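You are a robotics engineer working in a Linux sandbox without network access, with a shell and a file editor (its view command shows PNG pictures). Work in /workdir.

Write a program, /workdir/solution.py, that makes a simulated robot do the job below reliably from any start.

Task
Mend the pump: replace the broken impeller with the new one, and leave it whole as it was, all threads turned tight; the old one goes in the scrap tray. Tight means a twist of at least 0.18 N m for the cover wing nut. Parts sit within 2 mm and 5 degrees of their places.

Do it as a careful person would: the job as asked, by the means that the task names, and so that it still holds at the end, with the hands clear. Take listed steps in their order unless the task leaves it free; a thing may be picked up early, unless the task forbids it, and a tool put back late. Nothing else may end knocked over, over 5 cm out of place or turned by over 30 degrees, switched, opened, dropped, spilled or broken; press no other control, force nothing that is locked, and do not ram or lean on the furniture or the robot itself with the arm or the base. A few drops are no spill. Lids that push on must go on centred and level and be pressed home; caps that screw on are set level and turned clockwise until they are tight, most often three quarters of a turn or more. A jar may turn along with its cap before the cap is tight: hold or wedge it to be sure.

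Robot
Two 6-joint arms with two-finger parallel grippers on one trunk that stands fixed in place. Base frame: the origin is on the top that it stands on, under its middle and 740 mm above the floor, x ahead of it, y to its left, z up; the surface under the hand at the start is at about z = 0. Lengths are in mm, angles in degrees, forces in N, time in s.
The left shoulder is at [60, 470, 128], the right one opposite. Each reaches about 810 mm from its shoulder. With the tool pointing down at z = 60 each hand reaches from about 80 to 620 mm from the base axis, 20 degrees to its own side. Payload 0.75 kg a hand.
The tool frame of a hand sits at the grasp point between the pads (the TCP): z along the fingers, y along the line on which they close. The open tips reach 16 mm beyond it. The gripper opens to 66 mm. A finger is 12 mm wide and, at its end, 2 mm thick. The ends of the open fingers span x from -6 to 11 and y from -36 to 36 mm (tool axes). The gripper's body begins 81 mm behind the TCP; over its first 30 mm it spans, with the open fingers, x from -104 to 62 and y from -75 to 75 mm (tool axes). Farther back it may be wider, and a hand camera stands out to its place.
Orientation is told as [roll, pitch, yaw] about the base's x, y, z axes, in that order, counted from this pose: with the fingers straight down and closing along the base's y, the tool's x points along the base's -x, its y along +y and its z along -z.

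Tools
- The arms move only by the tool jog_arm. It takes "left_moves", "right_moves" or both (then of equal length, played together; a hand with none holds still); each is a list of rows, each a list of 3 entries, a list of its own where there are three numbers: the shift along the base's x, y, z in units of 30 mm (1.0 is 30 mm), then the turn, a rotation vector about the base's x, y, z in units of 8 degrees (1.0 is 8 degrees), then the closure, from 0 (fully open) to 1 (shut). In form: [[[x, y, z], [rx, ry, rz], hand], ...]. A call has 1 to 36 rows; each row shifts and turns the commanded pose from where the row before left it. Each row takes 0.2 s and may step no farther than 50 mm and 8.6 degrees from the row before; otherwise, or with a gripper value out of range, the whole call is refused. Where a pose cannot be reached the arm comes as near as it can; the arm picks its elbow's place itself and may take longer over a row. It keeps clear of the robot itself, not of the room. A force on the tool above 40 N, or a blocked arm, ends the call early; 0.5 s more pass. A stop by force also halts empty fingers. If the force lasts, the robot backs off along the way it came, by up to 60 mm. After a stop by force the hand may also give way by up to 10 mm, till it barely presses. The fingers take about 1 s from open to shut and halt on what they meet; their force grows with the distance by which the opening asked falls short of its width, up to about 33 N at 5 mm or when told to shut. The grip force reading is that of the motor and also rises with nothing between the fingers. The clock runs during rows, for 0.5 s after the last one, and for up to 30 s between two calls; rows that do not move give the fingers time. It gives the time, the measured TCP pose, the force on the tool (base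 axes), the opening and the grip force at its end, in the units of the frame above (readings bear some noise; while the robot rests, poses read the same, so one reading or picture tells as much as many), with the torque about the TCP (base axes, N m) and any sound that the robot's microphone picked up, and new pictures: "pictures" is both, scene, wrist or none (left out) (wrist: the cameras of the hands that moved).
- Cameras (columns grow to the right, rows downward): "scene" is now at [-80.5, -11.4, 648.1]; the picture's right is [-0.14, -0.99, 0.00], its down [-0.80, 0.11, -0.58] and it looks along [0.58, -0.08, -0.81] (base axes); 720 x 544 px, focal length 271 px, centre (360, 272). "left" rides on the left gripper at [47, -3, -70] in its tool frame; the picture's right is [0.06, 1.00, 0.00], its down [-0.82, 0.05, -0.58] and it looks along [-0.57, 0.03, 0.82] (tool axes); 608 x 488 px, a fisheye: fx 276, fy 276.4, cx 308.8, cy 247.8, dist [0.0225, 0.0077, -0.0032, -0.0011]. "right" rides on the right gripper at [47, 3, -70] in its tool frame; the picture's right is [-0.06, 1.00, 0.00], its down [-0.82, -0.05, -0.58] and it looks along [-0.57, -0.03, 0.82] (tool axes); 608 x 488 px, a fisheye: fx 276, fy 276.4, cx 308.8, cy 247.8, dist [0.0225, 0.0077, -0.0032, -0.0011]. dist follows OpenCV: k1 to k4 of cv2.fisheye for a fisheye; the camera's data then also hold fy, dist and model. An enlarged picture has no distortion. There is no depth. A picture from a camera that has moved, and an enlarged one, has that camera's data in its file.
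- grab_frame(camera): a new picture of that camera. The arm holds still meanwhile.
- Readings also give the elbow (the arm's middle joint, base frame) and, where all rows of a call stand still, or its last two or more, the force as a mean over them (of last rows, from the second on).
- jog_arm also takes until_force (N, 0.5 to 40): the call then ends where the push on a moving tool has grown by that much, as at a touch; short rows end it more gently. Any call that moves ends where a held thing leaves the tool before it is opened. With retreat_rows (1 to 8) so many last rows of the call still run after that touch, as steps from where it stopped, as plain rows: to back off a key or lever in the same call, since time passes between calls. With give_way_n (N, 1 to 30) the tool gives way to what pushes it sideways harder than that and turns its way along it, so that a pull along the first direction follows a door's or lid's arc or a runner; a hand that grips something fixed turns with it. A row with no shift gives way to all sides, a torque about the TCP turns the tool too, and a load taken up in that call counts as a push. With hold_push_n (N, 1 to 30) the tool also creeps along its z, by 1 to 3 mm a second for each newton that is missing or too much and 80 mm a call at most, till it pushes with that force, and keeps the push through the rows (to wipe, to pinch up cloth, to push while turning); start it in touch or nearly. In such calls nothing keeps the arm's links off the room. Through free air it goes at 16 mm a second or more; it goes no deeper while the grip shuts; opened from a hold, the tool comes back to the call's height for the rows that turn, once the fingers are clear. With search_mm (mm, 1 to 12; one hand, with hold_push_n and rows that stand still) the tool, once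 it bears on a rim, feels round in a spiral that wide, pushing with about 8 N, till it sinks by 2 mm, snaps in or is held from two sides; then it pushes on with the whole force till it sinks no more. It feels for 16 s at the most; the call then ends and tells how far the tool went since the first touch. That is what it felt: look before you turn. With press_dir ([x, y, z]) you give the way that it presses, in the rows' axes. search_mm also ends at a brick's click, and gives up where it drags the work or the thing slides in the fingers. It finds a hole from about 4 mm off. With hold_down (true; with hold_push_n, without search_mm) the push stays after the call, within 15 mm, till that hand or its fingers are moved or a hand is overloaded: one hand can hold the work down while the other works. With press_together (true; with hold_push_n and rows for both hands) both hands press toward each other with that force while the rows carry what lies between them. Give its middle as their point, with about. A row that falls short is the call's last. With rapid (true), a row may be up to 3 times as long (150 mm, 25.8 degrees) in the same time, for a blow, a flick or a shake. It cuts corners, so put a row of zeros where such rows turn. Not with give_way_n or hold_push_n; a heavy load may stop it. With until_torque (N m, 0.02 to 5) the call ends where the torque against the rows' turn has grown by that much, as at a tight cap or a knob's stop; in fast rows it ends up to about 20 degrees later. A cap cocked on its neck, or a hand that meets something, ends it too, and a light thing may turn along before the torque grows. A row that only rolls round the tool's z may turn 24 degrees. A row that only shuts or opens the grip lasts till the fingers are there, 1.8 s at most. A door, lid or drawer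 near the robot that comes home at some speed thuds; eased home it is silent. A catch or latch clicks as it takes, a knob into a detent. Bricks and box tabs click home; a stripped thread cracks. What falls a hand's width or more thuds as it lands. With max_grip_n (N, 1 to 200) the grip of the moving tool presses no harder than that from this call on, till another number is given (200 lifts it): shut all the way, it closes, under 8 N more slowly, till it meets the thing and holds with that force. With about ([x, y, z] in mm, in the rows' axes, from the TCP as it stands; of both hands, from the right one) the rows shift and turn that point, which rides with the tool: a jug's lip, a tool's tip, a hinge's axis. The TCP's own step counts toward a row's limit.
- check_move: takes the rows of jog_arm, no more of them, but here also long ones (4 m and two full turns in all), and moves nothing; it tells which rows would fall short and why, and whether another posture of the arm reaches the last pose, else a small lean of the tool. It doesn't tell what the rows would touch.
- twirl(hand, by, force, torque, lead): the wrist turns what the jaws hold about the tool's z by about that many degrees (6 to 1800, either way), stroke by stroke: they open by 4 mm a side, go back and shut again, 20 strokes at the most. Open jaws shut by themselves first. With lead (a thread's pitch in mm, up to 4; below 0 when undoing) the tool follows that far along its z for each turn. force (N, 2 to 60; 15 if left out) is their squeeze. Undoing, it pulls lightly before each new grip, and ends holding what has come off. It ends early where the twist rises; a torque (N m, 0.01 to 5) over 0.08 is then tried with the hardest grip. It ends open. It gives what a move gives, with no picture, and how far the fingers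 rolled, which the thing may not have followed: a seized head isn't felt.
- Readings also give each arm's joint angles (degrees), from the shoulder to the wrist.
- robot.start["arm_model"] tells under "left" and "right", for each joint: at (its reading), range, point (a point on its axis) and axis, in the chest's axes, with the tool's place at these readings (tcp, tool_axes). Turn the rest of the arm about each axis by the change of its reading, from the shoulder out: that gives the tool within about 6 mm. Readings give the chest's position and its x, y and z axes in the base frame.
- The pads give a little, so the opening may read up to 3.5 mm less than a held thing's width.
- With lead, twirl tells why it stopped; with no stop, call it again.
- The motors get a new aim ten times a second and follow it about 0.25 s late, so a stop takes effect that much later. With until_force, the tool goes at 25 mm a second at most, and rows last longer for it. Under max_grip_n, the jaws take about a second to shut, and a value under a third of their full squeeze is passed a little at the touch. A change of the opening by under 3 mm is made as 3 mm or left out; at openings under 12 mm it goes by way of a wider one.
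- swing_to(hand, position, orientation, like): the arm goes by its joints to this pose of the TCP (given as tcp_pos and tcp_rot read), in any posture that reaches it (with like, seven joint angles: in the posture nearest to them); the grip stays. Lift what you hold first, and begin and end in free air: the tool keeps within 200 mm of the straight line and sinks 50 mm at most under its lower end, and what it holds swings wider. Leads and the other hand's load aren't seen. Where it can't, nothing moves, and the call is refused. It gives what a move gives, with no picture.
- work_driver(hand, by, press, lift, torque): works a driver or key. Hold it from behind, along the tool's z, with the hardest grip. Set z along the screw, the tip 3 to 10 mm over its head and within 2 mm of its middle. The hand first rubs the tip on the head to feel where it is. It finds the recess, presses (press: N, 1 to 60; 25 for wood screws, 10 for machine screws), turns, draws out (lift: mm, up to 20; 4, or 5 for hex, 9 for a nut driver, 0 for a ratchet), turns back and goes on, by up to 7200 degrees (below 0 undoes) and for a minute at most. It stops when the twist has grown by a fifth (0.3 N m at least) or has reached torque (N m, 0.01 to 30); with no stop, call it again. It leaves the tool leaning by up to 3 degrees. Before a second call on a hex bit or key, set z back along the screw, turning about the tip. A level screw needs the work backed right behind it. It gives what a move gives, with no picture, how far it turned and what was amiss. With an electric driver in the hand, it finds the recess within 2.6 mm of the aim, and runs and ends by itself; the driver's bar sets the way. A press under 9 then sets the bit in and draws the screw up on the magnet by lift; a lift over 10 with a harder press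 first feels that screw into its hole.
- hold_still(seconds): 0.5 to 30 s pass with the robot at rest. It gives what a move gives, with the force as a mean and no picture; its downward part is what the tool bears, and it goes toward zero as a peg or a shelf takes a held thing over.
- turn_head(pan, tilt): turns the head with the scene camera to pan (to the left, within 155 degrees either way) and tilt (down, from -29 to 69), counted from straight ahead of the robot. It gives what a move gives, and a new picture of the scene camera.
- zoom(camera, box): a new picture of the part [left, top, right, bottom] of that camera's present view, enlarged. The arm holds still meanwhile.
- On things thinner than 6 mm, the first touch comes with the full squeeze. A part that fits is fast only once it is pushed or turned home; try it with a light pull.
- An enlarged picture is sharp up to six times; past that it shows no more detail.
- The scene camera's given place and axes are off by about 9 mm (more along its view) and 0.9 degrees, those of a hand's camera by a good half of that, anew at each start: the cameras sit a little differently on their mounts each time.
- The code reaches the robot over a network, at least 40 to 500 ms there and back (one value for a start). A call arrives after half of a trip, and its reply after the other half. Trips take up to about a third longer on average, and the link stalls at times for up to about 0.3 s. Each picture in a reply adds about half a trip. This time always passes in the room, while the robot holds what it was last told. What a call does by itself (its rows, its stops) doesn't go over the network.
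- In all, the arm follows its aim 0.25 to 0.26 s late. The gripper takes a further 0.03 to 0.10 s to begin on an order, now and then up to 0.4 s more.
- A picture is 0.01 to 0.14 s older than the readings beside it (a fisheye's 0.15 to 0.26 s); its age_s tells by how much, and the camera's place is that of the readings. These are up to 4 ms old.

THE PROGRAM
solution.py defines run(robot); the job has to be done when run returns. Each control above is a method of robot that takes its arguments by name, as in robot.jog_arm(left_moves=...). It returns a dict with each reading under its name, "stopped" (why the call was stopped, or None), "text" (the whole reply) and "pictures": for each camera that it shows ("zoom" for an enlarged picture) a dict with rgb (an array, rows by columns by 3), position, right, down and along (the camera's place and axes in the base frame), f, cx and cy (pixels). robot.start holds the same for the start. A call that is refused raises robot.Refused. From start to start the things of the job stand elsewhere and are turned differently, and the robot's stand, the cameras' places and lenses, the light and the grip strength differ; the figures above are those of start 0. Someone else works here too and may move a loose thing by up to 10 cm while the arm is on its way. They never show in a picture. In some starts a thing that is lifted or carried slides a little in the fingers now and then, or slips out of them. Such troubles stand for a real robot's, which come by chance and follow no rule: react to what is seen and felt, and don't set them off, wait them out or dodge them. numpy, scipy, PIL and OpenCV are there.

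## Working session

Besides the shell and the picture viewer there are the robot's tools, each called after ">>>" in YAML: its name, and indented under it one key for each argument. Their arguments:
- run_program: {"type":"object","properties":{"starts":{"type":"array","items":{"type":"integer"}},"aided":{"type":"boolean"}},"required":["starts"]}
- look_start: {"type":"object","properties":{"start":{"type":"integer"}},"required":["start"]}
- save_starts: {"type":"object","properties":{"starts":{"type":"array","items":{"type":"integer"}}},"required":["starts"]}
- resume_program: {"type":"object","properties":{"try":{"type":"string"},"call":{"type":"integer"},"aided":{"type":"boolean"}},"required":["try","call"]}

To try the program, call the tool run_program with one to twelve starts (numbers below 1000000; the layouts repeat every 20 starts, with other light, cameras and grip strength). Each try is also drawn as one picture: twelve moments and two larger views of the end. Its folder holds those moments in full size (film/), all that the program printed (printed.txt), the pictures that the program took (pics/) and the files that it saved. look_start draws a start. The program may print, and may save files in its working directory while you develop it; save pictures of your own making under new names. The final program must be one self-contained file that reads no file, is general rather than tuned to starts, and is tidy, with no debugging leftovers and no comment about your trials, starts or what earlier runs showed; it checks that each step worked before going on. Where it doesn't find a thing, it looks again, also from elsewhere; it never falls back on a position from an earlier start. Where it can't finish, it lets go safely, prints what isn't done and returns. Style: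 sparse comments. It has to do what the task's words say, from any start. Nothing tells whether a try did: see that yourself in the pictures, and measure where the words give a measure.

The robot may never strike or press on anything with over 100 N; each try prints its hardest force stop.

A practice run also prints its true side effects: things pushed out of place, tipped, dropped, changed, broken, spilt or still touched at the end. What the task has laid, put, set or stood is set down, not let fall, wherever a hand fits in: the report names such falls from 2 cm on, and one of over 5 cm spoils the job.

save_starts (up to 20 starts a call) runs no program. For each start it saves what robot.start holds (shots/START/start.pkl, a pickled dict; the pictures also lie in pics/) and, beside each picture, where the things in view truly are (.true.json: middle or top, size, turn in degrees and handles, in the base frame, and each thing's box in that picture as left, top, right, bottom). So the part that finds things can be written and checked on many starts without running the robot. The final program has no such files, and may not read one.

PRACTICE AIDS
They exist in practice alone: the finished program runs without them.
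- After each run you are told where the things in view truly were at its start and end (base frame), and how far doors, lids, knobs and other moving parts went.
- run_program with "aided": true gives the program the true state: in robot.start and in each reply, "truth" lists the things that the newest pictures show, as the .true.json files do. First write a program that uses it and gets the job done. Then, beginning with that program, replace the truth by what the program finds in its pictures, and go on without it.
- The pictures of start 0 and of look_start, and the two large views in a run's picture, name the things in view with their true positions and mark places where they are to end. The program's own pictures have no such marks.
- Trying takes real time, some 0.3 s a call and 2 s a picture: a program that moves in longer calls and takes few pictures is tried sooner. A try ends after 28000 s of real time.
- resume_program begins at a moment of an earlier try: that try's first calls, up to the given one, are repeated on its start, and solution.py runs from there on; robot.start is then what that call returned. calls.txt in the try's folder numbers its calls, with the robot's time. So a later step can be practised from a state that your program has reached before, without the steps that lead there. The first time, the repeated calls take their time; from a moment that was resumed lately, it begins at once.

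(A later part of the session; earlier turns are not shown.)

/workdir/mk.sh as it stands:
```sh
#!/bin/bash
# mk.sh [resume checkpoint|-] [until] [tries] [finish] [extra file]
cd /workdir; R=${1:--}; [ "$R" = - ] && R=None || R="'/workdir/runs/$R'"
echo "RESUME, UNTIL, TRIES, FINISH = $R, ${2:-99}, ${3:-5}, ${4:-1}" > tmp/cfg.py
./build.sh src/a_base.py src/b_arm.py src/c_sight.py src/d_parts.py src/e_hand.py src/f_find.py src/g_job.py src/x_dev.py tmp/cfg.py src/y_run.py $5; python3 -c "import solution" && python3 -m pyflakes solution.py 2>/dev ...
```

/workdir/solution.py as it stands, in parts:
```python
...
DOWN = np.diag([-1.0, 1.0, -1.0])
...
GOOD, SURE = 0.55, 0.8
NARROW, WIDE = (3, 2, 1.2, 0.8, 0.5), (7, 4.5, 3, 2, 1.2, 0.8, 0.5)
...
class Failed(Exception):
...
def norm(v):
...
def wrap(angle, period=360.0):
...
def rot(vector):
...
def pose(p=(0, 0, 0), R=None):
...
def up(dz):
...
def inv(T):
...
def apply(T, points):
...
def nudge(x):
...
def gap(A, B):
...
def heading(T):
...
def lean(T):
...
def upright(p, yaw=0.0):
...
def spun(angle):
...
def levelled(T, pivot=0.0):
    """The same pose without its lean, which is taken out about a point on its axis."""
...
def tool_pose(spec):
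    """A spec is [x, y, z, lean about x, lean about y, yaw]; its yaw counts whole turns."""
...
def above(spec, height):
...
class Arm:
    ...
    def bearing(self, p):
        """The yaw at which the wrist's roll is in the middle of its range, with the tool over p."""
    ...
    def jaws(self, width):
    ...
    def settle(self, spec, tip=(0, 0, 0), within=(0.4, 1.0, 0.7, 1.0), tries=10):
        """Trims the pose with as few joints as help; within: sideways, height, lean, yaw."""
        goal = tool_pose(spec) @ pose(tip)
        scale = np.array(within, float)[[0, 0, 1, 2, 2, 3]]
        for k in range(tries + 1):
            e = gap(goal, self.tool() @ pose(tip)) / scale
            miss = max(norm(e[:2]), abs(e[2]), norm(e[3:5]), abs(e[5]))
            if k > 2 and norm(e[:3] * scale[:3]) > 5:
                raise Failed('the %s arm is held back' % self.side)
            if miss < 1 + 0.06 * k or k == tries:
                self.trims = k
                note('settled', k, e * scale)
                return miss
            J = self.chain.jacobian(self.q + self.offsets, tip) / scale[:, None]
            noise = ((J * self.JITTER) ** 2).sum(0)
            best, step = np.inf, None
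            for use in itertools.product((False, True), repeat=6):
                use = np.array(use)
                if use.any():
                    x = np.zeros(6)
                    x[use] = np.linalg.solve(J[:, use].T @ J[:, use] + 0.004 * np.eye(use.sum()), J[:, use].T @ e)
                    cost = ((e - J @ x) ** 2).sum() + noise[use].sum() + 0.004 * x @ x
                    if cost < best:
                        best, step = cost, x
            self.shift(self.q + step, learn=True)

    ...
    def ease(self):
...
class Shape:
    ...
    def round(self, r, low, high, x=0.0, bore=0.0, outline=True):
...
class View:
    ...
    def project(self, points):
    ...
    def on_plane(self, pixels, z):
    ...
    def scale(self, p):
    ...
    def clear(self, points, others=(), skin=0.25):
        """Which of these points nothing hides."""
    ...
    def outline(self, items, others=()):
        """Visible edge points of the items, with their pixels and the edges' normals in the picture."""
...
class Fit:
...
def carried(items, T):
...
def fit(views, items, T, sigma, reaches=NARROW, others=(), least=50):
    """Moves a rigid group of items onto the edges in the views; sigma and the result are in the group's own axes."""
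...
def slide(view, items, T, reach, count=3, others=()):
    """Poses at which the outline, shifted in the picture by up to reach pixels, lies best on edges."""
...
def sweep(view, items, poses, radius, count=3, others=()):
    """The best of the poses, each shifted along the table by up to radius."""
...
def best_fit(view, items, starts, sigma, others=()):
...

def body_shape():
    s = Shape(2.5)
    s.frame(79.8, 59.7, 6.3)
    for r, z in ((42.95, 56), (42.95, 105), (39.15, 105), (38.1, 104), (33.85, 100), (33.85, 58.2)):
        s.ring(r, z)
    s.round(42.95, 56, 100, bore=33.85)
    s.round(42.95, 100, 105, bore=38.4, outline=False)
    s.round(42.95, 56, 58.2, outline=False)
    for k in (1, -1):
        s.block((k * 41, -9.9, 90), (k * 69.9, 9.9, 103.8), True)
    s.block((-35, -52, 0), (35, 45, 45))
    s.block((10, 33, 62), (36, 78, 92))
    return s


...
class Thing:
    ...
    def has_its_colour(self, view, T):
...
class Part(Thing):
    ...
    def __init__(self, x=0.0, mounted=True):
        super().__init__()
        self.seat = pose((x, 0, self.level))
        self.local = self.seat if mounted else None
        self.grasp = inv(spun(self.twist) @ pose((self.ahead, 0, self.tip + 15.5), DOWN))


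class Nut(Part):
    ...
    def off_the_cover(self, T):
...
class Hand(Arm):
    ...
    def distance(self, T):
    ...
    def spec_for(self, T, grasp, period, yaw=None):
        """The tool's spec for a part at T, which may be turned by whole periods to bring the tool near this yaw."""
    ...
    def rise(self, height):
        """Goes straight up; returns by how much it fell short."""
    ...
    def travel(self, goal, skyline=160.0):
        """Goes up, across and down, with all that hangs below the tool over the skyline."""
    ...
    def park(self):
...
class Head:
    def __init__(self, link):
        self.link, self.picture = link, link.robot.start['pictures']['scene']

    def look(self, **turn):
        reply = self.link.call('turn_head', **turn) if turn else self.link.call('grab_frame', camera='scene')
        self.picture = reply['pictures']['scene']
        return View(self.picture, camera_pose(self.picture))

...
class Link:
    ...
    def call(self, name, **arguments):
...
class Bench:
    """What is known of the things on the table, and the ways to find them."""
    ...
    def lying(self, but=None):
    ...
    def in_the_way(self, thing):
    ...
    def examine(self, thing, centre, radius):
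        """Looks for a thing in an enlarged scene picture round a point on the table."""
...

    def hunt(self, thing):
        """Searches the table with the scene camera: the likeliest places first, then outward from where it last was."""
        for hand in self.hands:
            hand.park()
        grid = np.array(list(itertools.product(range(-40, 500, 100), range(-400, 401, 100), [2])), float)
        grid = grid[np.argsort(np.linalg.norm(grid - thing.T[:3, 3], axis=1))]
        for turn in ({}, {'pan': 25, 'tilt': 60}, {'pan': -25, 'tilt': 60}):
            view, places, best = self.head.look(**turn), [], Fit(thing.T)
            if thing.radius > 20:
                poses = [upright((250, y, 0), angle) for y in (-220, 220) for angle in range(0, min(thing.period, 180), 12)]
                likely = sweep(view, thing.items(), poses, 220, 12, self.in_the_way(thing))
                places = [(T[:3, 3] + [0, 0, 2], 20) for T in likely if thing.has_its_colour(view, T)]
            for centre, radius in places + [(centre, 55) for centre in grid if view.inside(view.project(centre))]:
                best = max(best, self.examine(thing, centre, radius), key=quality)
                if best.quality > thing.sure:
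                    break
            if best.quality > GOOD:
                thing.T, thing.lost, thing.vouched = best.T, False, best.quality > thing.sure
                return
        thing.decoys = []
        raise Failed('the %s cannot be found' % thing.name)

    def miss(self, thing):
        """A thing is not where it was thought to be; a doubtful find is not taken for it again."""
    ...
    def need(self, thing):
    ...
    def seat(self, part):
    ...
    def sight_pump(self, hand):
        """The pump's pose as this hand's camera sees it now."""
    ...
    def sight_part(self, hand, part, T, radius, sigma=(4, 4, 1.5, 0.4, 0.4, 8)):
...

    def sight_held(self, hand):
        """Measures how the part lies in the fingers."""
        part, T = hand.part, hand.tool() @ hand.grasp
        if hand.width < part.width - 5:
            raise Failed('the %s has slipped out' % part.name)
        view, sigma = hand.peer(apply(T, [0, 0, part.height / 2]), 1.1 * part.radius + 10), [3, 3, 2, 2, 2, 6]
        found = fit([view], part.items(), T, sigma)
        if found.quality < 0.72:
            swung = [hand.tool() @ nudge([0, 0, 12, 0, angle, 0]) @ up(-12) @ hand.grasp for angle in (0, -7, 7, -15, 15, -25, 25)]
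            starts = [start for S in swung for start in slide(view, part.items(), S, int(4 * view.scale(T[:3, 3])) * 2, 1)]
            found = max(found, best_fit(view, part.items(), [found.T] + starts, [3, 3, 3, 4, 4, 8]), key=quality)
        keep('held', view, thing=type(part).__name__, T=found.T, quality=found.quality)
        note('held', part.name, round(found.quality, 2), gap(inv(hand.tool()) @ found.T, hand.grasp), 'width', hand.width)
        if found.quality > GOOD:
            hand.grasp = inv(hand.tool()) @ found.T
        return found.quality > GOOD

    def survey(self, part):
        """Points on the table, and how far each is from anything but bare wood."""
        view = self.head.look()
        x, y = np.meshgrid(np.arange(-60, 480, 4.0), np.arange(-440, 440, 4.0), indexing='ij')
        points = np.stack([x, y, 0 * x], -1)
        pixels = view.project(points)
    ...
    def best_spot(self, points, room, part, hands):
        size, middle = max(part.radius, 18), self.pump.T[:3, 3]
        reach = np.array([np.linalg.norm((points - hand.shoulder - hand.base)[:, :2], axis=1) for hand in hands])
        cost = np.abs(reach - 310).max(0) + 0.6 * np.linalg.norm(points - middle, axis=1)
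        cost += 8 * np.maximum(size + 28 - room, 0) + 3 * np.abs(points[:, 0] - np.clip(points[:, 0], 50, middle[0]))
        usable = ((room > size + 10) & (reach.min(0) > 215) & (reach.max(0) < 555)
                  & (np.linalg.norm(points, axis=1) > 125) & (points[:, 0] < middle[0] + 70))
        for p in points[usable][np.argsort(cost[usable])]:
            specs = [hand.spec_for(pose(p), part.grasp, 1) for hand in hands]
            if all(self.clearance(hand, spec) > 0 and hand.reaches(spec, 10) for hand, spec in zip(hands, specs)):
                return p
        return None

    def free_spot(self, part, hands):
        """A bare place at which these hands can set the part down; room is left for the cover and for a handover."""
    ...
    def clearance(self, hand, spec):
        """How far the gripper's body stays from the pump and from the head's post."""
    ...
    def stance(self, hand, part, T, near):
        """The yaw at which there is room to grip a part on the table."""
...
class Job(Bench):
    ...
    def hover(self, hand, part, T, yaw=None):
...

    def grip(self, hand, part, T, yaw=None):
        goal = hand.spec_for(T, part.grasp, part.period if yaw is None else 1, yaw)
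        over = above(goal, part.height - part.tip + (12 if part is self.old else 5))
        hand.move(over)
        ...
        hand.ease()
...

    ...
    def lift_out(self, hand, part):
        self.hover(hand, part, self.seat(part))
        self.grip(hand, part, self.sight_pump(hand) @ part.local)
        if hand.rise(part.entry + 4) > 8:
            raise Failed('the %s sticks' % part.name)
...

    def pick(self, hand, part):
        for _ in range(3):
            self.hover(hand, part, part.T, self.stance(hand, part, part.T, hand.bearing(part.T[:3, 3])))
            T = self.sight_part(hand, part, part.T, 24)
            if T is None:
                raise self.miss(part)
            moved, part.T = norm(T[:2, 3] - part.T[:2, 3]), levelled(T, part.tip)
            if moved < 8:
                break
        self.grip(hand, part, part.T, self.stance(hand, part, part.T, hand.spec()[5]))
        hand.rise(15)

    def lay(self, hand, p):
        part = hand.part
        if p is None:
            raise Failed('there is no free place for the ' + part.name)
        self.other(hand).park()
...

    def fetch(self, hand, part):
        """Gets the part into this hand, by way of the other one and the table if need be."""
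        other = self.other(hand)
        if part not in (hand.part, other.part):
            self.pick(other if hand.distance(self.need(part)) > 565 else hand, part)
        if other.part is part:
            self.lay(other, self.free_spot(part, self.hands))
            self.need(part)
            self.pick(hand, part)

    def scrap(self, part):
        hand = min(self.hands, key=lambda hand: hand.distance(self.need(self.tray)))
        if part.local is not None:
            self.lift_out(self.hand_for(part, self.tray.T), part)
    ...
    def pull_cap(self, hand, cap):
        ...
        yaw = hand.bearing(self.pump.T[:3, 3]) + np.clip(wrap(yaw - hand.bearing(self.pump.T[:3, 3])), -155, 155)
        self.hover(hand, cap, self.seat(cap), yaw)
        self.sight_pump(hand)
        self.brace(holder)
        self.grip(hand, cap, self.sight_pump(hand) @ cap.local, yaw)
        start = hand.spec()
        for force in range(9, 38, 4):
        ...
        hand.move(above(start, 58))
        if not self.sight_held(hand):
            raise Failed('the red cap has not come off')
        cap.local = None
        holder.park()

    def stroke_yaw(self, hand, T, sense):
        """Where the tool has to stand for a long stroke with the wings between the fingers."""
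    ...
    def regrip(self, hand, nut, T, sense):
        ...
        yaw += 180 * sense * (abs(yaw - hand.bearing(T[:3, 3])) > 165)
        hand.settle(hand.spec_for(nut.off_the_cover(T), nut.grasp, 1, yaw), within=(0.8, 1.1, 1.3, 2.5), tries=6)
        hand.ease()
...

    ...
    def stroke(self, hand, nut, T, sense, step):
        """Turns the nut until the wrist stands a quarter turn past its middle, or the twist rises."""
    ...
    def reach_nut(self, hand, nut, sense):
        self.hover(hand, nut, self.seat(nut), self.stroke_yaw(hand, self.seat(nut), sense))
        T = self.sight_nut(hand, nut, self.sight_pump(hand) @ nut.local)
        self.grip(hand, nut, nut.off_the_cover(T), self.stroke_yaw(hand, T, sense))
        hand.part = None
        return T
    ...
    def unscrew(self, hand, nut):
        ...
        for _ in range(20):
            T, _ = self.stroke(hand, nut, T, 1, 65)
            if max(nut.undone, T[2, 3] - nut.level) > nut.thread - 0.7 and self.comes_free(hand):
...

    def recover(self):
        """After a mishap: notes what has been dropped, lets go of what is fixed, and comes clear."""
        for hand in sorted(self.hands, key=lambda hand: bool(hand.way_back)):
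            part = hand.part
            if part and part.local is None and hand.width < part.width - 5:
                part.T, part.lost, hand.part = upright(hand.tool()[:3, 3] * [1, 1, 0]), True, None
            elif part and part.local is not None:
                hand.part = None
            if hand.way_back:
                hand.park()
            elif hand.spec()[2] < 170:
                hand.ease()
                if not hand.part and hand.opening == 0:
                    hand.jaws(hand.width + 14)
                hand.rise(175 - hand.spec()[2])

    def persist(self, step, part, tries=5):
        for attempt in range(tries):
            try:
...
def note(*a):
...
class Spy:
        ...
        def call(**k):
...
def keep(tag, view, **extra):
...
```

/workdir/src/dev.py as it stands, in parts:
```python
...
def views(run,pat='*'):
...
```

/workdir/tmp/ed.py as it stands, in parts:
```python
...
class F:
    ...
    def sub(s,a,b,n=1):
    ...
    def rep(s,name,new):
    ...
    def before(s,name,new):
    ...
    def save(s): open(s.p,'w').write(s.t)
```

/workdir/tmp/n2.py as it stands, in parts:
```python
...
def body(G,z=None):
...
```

```bash
cd /workdir; cp -r src old/src_ctx5; cat > tmp/p1.py <<'E'
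import sys; sys.path.insert(0,'/workdir/tmp')
from ed import F
F('b_arm').sub("""        scale = np.array(within, float)[[0, 0, 1, 2, 2, 3]]
""","""        scale, astray = np.array(within, float)[[0, 0, 1, 2, 2, 3]], 0
""").sub("""            if k > 2 and norm(e[:3] * scale[:3]) > 5:
""","""            astray += norm(e[:3] * scale[:3]) > 5
            if astray > 3:
""").save()
F('d_parts').sub("""def body_shape():""",'''def gripper_points(width):
    """Points on the outside of the open fingers, the camera and the gripper's body."""
    y = width / 2
    cuts = ((-2, 10, y + 2, 15), (-12, 16, y + 14, -14), (-28, 31, y + 33, -45), (-28, 62, 30, -62),
            (-104, 62, 75, -81), (-104, 62, 75, -140))
    return np.array([(x, y, z) for back, front, half, z in cuts
                     for x in np.linspace(back, front, 12) for y in np.linspace(-half, half, 11)])


def body_shape():''').sub("""        self.grasp = inv(spun(self.twist) @ pose((self.ahead, 0, self.tip + 15.5), DOWN))
""",'''        self.grasp = self.leaning_grasp(0)

    def leaning_grasp(self, angle):
        tips = pose((0, 0, self.tip + 6 * np.sin(np.radians(abs(angle)))), rot([0, angle, 0]))
        return inv(spun(self.twist) @ tips @ pose((self.ahead, 0, 15.5), DOWN))
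''').save()
F('e_hand').sub("""        self.link, self.picture = link, link.robot.start['pictures']['scene']

    def look(self, **turn):
        reply = self.link.call('turn_head', **turn) if turn else self.link.call('grab_frame', camera='scene')
        self.picture = reply['pictures']['scene']
""","""        self.link, self.picture, self.aside = link, link.robot.start['pictures']['scene'], 0
        self.pan, self.tilt = link.robot.start['head pan, tilt']

    def look(self, aside=0):
        if aside == self.aside:
            reply = self.link.call('grab_frame', camera='scene')
        else:
            reply = self.link.call('turn_head', pan=self.pan + aside, tilt=min(self.tilt + abs(aside) / 4, 69))
        self.picture, self.aside = reply['pictures']['scene'], aside
""").save()
f=F('f_find')
f.rep('examine','''    def examine(self, camera, thing, centre, radius):
        """Looks for a thing in an enlarged picture round a point on the table."""
        view = camera.peer(centre + [0, 0, thing.height / 2], radius + 1.3 * thing.radius)
        items, others = thing.items(), self.in_the_way(thing)
        starts = sweep(view, items, [upright(centre, angle) for angle in thing.turns()], radius, 4, others)
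        least = max(50, 0.7 * len(view.outline(carried(items, upright(centre)))[0]))
        found = max((fit([view], items, T, [10, 10, 8, 1, 1, 8], reaches, others, least)
                     for T in starts for reaches in (NARROW, WIDE)), key=quality, default=Fit(pose()))
        keep('examine', view, thing=type(thing).__name__, T=found.T, quality=found.quality)
        note('examine', thing.name, centre, round(found.quality, 2), found.T[:3, 3], round(heading(found.T)), thing.has_its_colour(view, found.T))
        middle = np.array([0, 0, 0.6 * thing.height])
        T = upright(view.on_plane(view.project(apply(found.T, middle)), middle[2] + thing.floor) - middle, heading(found.T))
        taken = [(part.T, 15) for part in self.lying(thing)] + [(S, 15) for S in thing.decoys] + [(S, 62) for _, S in others[:1]]
        plausible = thing.has_its_colour(view, found.T) and all(norm(S[:2, 3] - T[:2, 3]) > apart for S, apart in taken)
        return Fit(T, found.quality * plausible)

    def outlooks(self):
        """The cameras to search with, each with its view: the head's, then the hands' from over the table."""
        for hand in self.hands:
            hand.park()
        for aside in (0, 25, -25):
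            yield self.head, self.head.look(aside)
        for hand in self.hands:
            for x, y, yaw in ((340, 100, 90), (300, 150, -90), (170, 220, 0)):
                p = np.array([x, y * np.sign(hand.shoulder[1]), 250])
                hand.travel(np.r_[p, 0, 0, hand.bearing(p) + yaw])
                yield hand, hand.look()
            hand.park()
''').rep('hunt','''    def hunt(self, thing):
        """Searches the table: the likeliest places first, then outward from where the thing last was."""
        grid = np.array(list(itertools.product(range(-40, 500, 100), range(-400, 401, 100), [2])), float)
        grid = grid[np.argsort(np.linalg.norm(grid - thing.T[:3, 3], axis=1))]
        for camera, view in self.outlooks():
            places, best = [], Fit(thing.T)
            if thing.radius > 20 and camera is self.head:
                poses = [upright((250, y, 0), angle) for y in (-220, 220) for angle in range(0, min(thing.period, 180), 12)]
                likely = sweep(view, thing.items(), poses, 220, 12, self.in_the_way(thing))
                places = [(T[:3, 3] + [0, 0, 2], 20) for T in likely if thing.has_its_colour(view, T)]
            near = np.linalg.norm(grid - view.T[:3, 3], axis=1) < 1.6 * view.T[2, 3]
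            for centre, radius in places + [(centre, 55) for centre in grid[near & view.clear(grid)]]:
                best = max(best, self.examine(camera, thing, centre, radius), key=quality)
                if best.quality > thing.sure:
                    break
            if best.quality > GOOD:
                thing.T, thing.lost, thing.vouched = best.T, False, best.quality > thing.sure
                return
        thing.decoys = []
        raise Failed('the %s cannot be found' % thing.name)
''').rep('sight_held','''    def sight_held(self, hand):
        """Measures how the part lies in the fingers."""
        part, tool = hand.part, hand.tool()
        if hand.width < part.width - 5:
            raise Failed('the %s has slipped out' % part.name)
        middle = apply(tool @ hand.grasp, [0, 0, part.height / 2])
        view, items = hand.peer(middle, 1.1 * part.radius + 10), carried(part.items(), hand.grasp)
        found = fit([view], items, tool, [3, 2, 2, 0.7, 2, 6])
        for turns, swings in (((0, -9, 9, -18, 18, -27, 27), [0]), ((0, -18, 18), (-7, 7, -15, 15, -25, 25))):
            if found.quality < SURE:
                guesses = [tool @ nudge([0, 0, 12, 0, swing, 0]) @ up(-12) @ hand.grasp @ spun(turn) @ inv(hand.grasp)
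                           for swing in swings for turn in turns[:1 if part.period == 1 else None]]
                reach = 2 * int(4 * view.scale(middle))
                starts = [found.T] + guesses + [T for guess in guesses for T in slide(view, items, guess, reach, 1)]
                better = best_fit(view, items, starts, [3, 2, 3, 0.7, 3, 8])
                found = better if better.quality > found.quality + 0.08 * any(swings) else found
        keep('held', view, thing=type(part).__name__, T=found.T @ hand.grasp, quality=found.quality, tool=tool, grasp=hand.grasp)
        note('held', part.name, round(found.quality, 2), gap(inv(tool) @ found.T @ hand.grasp, hand.grasp), 'width', hand.width)
        if found.quality > GOOD:
            hand.grasp = inv(tool) @ found.T @ hand.grasp
        return found.quality > GOOD
''').rep('clearance','''    def clearance(self, hand, part, spec):
        """How far the gripper stays from the pump, the head's post and the other parts, all taken as upright posts."""
        posts = [((nut.seat[0, 3], 0, 120 if nut.local is None else 138), 22) for nut in self.nuts]
        posts += [((0, 0, 108), 50), ((0, 0, 126 if self.cover.local is None else 148), 24), ((20, 50, 95), 30)]
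        posts = [(apply(self.pump.T, top), radius) for top, radius in posts] + [(hand.base + [0, 0, 700], 40)]
        posts += [(apply(other.T, [0, 0, other.height]), 18) for other in self.lying(part)]
        points = apply(tool_pose(spec), gripper_points(part.opening))
        return min(np.maximum(points[:, 2] - top[2], np.linalg.norm(points[:, :2] - top[:2], axis=1) - radius).min()
                   for top, radius in posts)
''').rep('stance','''    def stance(self, hand, part, near):
        """The tool's spec for gripping a part on the table: upright and near this yaw, as far as there is room."""
        middle, ways = hand.bearing(part.T[:3, 3]), []
        for yaw, tilt in itertools.product(np.r_[near, middle + np.arange(-150, 151, 15)], (0, -13, 13, -25, 25)):
            for period in {part.period, 1}:
                spec = hand.spec_for(part.T, part.leaning_grasp(tilt), period, yaw)
                askew = abs(wrap(spec[5] - part.twist - heading(part.T), part.period)) > 3
                if isinstance(part, Nut) and abs(wrap(spec[5] - heading(part.T), 180)) > 40:
                    continue
                cost = abs(spec[5] - near) / 100 + abs(tilt) / 3 + 3 * askew
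                ways.append((cost + max(-self.clearance(hand, part, spec), 0), spec))
        for _, spec in sorted(ways, key=lambda way: way[0]):
            if abs(spec[5] - middle) < 163 and hand.reaches(spec):
                return spec
        raise self.miss(part)
''').sub("self.clearance(hand, spec) > 0","self.clearance(hand, part, spec) > 0").save()
f=F('g_job')
f.rep('hover','''    def hover(self, hand, part, goal):
        self.other(hand).park()
        hand.opening = part.opening
        hand.travel(above(goal, max(part.height - part.tip + 14, 168 - goal[2] if goal[2] > 70 else 30)))

    def hover_at_seat(self, hand, part, yaw=None):
        self.hover(hand, part, hand.spec_on(part, self.seat(part), yaw))
''').sub("""    def grip(self, hand, part, T, yaw=None):
        goal = hand.spec_for(T, part.grasp, part.period if yaw is None else 1, yaw)
""","""    def grip(self, hand, part, T, goal):
""").sub("""        self.hover(hand, part, self.seat(part))
        self.grip(hand, part, self.sight_pump(hand) @ part.local)
""","""        self.hover_at_seat(hand, part)
        T = self.sight_pump(hand) @ part.local
        self.grip(hand, part, T, hand.spec_on(part, T))
""").rep('pick','''    def pick(self, hand, part):
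        for _ in range(3):
            try:
                self.hover(hand, part, self.stance(hand, part, hand.bearing(part.T[:3, 3])))
            except Stopped as stop:
                raise self.miss(part) from stop
            T = self.sight_part(hand, part, part.T, 24)
            if T is None:
                raise self.miss(part)
            part.T, part.vouched = levelled(T, part.tip), True
            goal = self.stance(hand, part, hand.spec()[5])
            if norm(goal[:2] - hand.spec()[:2]) < 9 and norm(goal[3:5] - hand.spec()[3:5]) < 6:
                break
        self.grip(hand, part, part.T, goal)
        hand.rise(15)
''').sub("""        self.hover(hand, cap, self.seat(cap), yaw)
""","""        self.hover_at_seat(hand, cap, yaw)
""").sub("""        self.grip(hand, cap, self.sight_pump(hand) @ cap.local, yaw)
""","""        T = self.sight_pump(hand) @ cap.local
        self.grip(hand, cap, T, hand.spec_on(cap, T, yaw))
""").sub("hand.settle(hand.spec_for(nut.off_the_cover(T), nut.grasp, 1, yaw), within","hand.settle(hand.spec_on(nut, nut.off_the_cover(T), yaw), within").sub("""        self.hover(hand, nut, self.seat(nut), self.stroke_yaw(hand, self.seat(nut), sense))
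""","""        self.hover_at_seat(hand, nut, self.stroke_yaw(hand, self.seat(nut), sense))
""").sub("""        self.grip(hand, nut, nut.off_the_cover(T), self.stroke_yaw(hand, T, sense))
""","""        self.grip(hand, nut, T, hand.spec_on(nut, nut.off_the_cover(T), self.stroke_yaw(hand, T, sense)))
""").sub("""            self.hover(hand, part, self.seat(part))
""","""            self.hover_at_seat(hand, part)
""").sub("T, _ = self.stroke(hand, nut, T, 1, 65)","T, _ = self.stroke(hand, nut, T, 1, 25 if nut.undone < 0.1 else 65)").rep('fetch','''    def fetch(self, hand, part):
        """Gets the part squarely into this hand, by way of the other one and the table if need be."""
        other = self.other(hand)
        for _ in range(4):
            if other.part is part:
                self.lay(other, self.free_spot(part, self.hands))
            elif hand.part is part:
                if self.sight_held(hand) and hand.holds_squarely():
                    return
                self.lay(hand, self.free_spot(part, [hand]))
            self.pick(other if hand.distance(self.need(part)) > 565 else hand, part)
        raise Failed('the %s does not come squarely into the fingers' % part.name)
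''').sub("""        if not self.sight_held(hand):
            raise Failed('the %s lies askew in the fingers' % part.name)
""","""        if not (self.sight_held(hand) and hand.holds_squarely()):
            self.lay(hand, self.free_spot(part, [hand]))
            raise Failed('the %s lay askew in the fingers' % part.name)
""").rep('recover','''    def recover(self):
        """After a mishap: notes what has been dropped, lets go of what is fixed, and comes clear."""
        for hand in sorted(self.hands, key=lambda hand: bool(hand.way_back)):
            part = hand.part
            if part and part.local is None:
                hand.jaws(0)
                if hand.width < part.width - 5:
                    part.T, part.lost, hand.part = upright(hand.tool()[:3, 3] * [1, 1, 0]), True, None
            else:
                hand.part = None
            if hand.way_back:
                hand.park()
            elif hand.spec()[2] < 170:
                hand.ease()
                if not hand.part and hand.opening == 0:
                    hand.jaws(hand.width + 14)
                hand.rise(175 - hand.spec()[2])
''').save()
F('e_hand').before('rise','''    def spec_on(self, part, T, yaw=None):
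        return self.spec_for(T, part.grasp, part.period if yaw is None else 1, yaw)

    def holds_squarely(self):
        return lean(DOWN @ self.grasp[:3, :3]) < 6

''').save()
E
python3 tmp/p1.py; ./mk.sh - 99 5 1; grep -n "def fetch" -A14 solution.py | head -3; cat > tmp/t1.py <<'E'
from c1 import *
class FH:
    def __init__(s,v,part,tool,grasp): s.v,s.part,s._t,s.grasp,s.width=v,part,tool,grasp,30
    def tool(s): return s._t
    def peer(s,*a): return s.v
b=Bench.__new__(Bench)
import re
for r,n in (('036_start57',728),('036_start57',575),('036_start44',583),('036_start50',432),('036_start50',507),('036_start51',469),('036_start44',372),('036_start48',162),('036_start49',170)):
    v=[v for v in views(r,'held') if int(v.name[:4])==n][0];part=getattr(S,v.extra['thing'])();tool=v.blinds[0][1]
    l=[l for l in open('runs/%s/log.txt'%r) if l.startswith('[%d '%n) and ' held ' in l][0];print(r,l.strip().split('held')[1])
    g=np.array(l.split('[')[2].split(']')[0].split(),float);F=inv(tool)@v.extra['T'];G=pose(F[:3,3]-g[:3],rot(g[3:]).T@F[:3,:3])
    t=time.time();h=FH(v,part,tool,G);b.sight_held(h);print('    %.1f s, lean %.1f'%(time.time()-t,lean(DOWN@h.grasp[:3,:3])))
E
python3 tmp/t1.py
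```

```text
1375:    def fetch(self, hand, part):
1376-        """Gets the part squarely into this hand, by way of the other one and the table if need be."""
1377-        other = self.other(hand)
036_start57  wing nut 0.49 [-0.45 -1.06  0.27  4.12 -2.12  3.62] width 13.3
held wing nut 0.93 [-0.28 -0.54  0.35 -0.36 -0.25 21.57] width 30
    0.7 s, lean 0.6
036_start57  wing nut 0.61 [ 0.09  0.69  0.97 -5.75  6.45  4.68] width 13.9
held wing nut 0.93 [ 0.09  0.44  0.45 -0.41  0.49 12.22] width 30
    0.7 s, lean 0.5
036_start44  wing nut 0.59 [ 1.02  0.26 -0.57  6.04  4.45 -4.81] width 14.1
held wing nut 0.97 [ -0.01   0.76   0.51   0.37  -0.02 -12.17] width 30
    0.7 s, lean 0.3
036_start50  red cap 0.69 [-0.19 -0.01 -0.36 -0.01 -4.32 -0.08] width 16.4
held red cap 0.83 [-0.36 -0.02  0.81 -0.06  1.2  -0.32] width 30
    1.0 s, lean 0.8
036_start50  red cap 0.7 [ 0.4   0.32 -0.64 -0.02 -4.51 -0.08] width 16.7
held red cap 0.92 [ 0.28  0.33  0.4  -0.11  0.55  0.33] width 30
    0.9 s, lean 0.5
036_start51  red cap 0.73 [ 0.11  0.16 -0.78 -0.08 -3.9   0.05] width 17.0
held red cap 0.95 [-0.03  0.14  0.25 -0.23  0.39  0.01] width 30
    1.0 s, lean 0.4
036_start44  lint screen 0.68 [ 0.07 -0.12 -0.77 -0.39  0.82 -6.03] width 12.6
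held lint screen 0.86 [-0.05 -0.15 -0.38  0.11  0.2  -6.12] width 30
    0.7 s, lean 0.2
036_start48  wing nut 0.92 [ 0.22  0.02  0.45  0.46 -0.2  -5.51] width 14.4
held wing nut 0.92 [ 0.21  0.02  0.46  0.45 -0.2  -5.51] width 30
    0.0 s, lean 0.5
036_start49  wing nut 0.9 [-0.4   0.03 -3.14  0.41 -0.   -0.43] width 14.4
held wing nut 0.9 [-0.39  0.06 -3.12  0.21  0.13 -0.45] width 30
    0.0 s, lean 0.2
```

```bash
cd /workdir && ls && wc -l src/*.py solution.py && cat mk.sh && python3 -m pyflakes solution.py 2>&1 | head -20
```

```text
b.sh
build.sh
lg
mk.sh
old
pics
runs
shots
solution.py
src
start0
tmp
   107 src/a_base.py
   242 src/b_arm.py
   279 src/c_sight.py
   214 src/d_parts.py
    94 src/dev.py
   217 src/e_hand.py
   210 src/f_find.py
   470 src/g_job.py
    21 src/kin0.py
   104 src/vis0.py
    69 src/x_dev.py
    20 src/y_run.py
  1822 solution.py
  3869 total
#!/bin/bash
# mk.sh [resume checkpoint|-] [until] [tries] [finish] [extra file]
cd /workdir; R=${1:--}; [ "$R" = - ] && R=None || R="'/workdir/runs/$R'"
echo "RESUME, UNTIL, TRIES, FINISH = $R, ${2:-99}, ${3:-5}, ${4:-1}" > tmp/cfg.py
./build.sh src/a_base.py src/b_arm.py src/c_sight.py src/d_parts.py src/e_hand.py src/f_find.py src/g_job.py src/x_dev.py tmp/cfg.py src/y_run.py $5; python3 -c "import solution" && python3 -m pyflakes solution.py 2>/dev/null | head
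python3.13: No module named pyflakes
```

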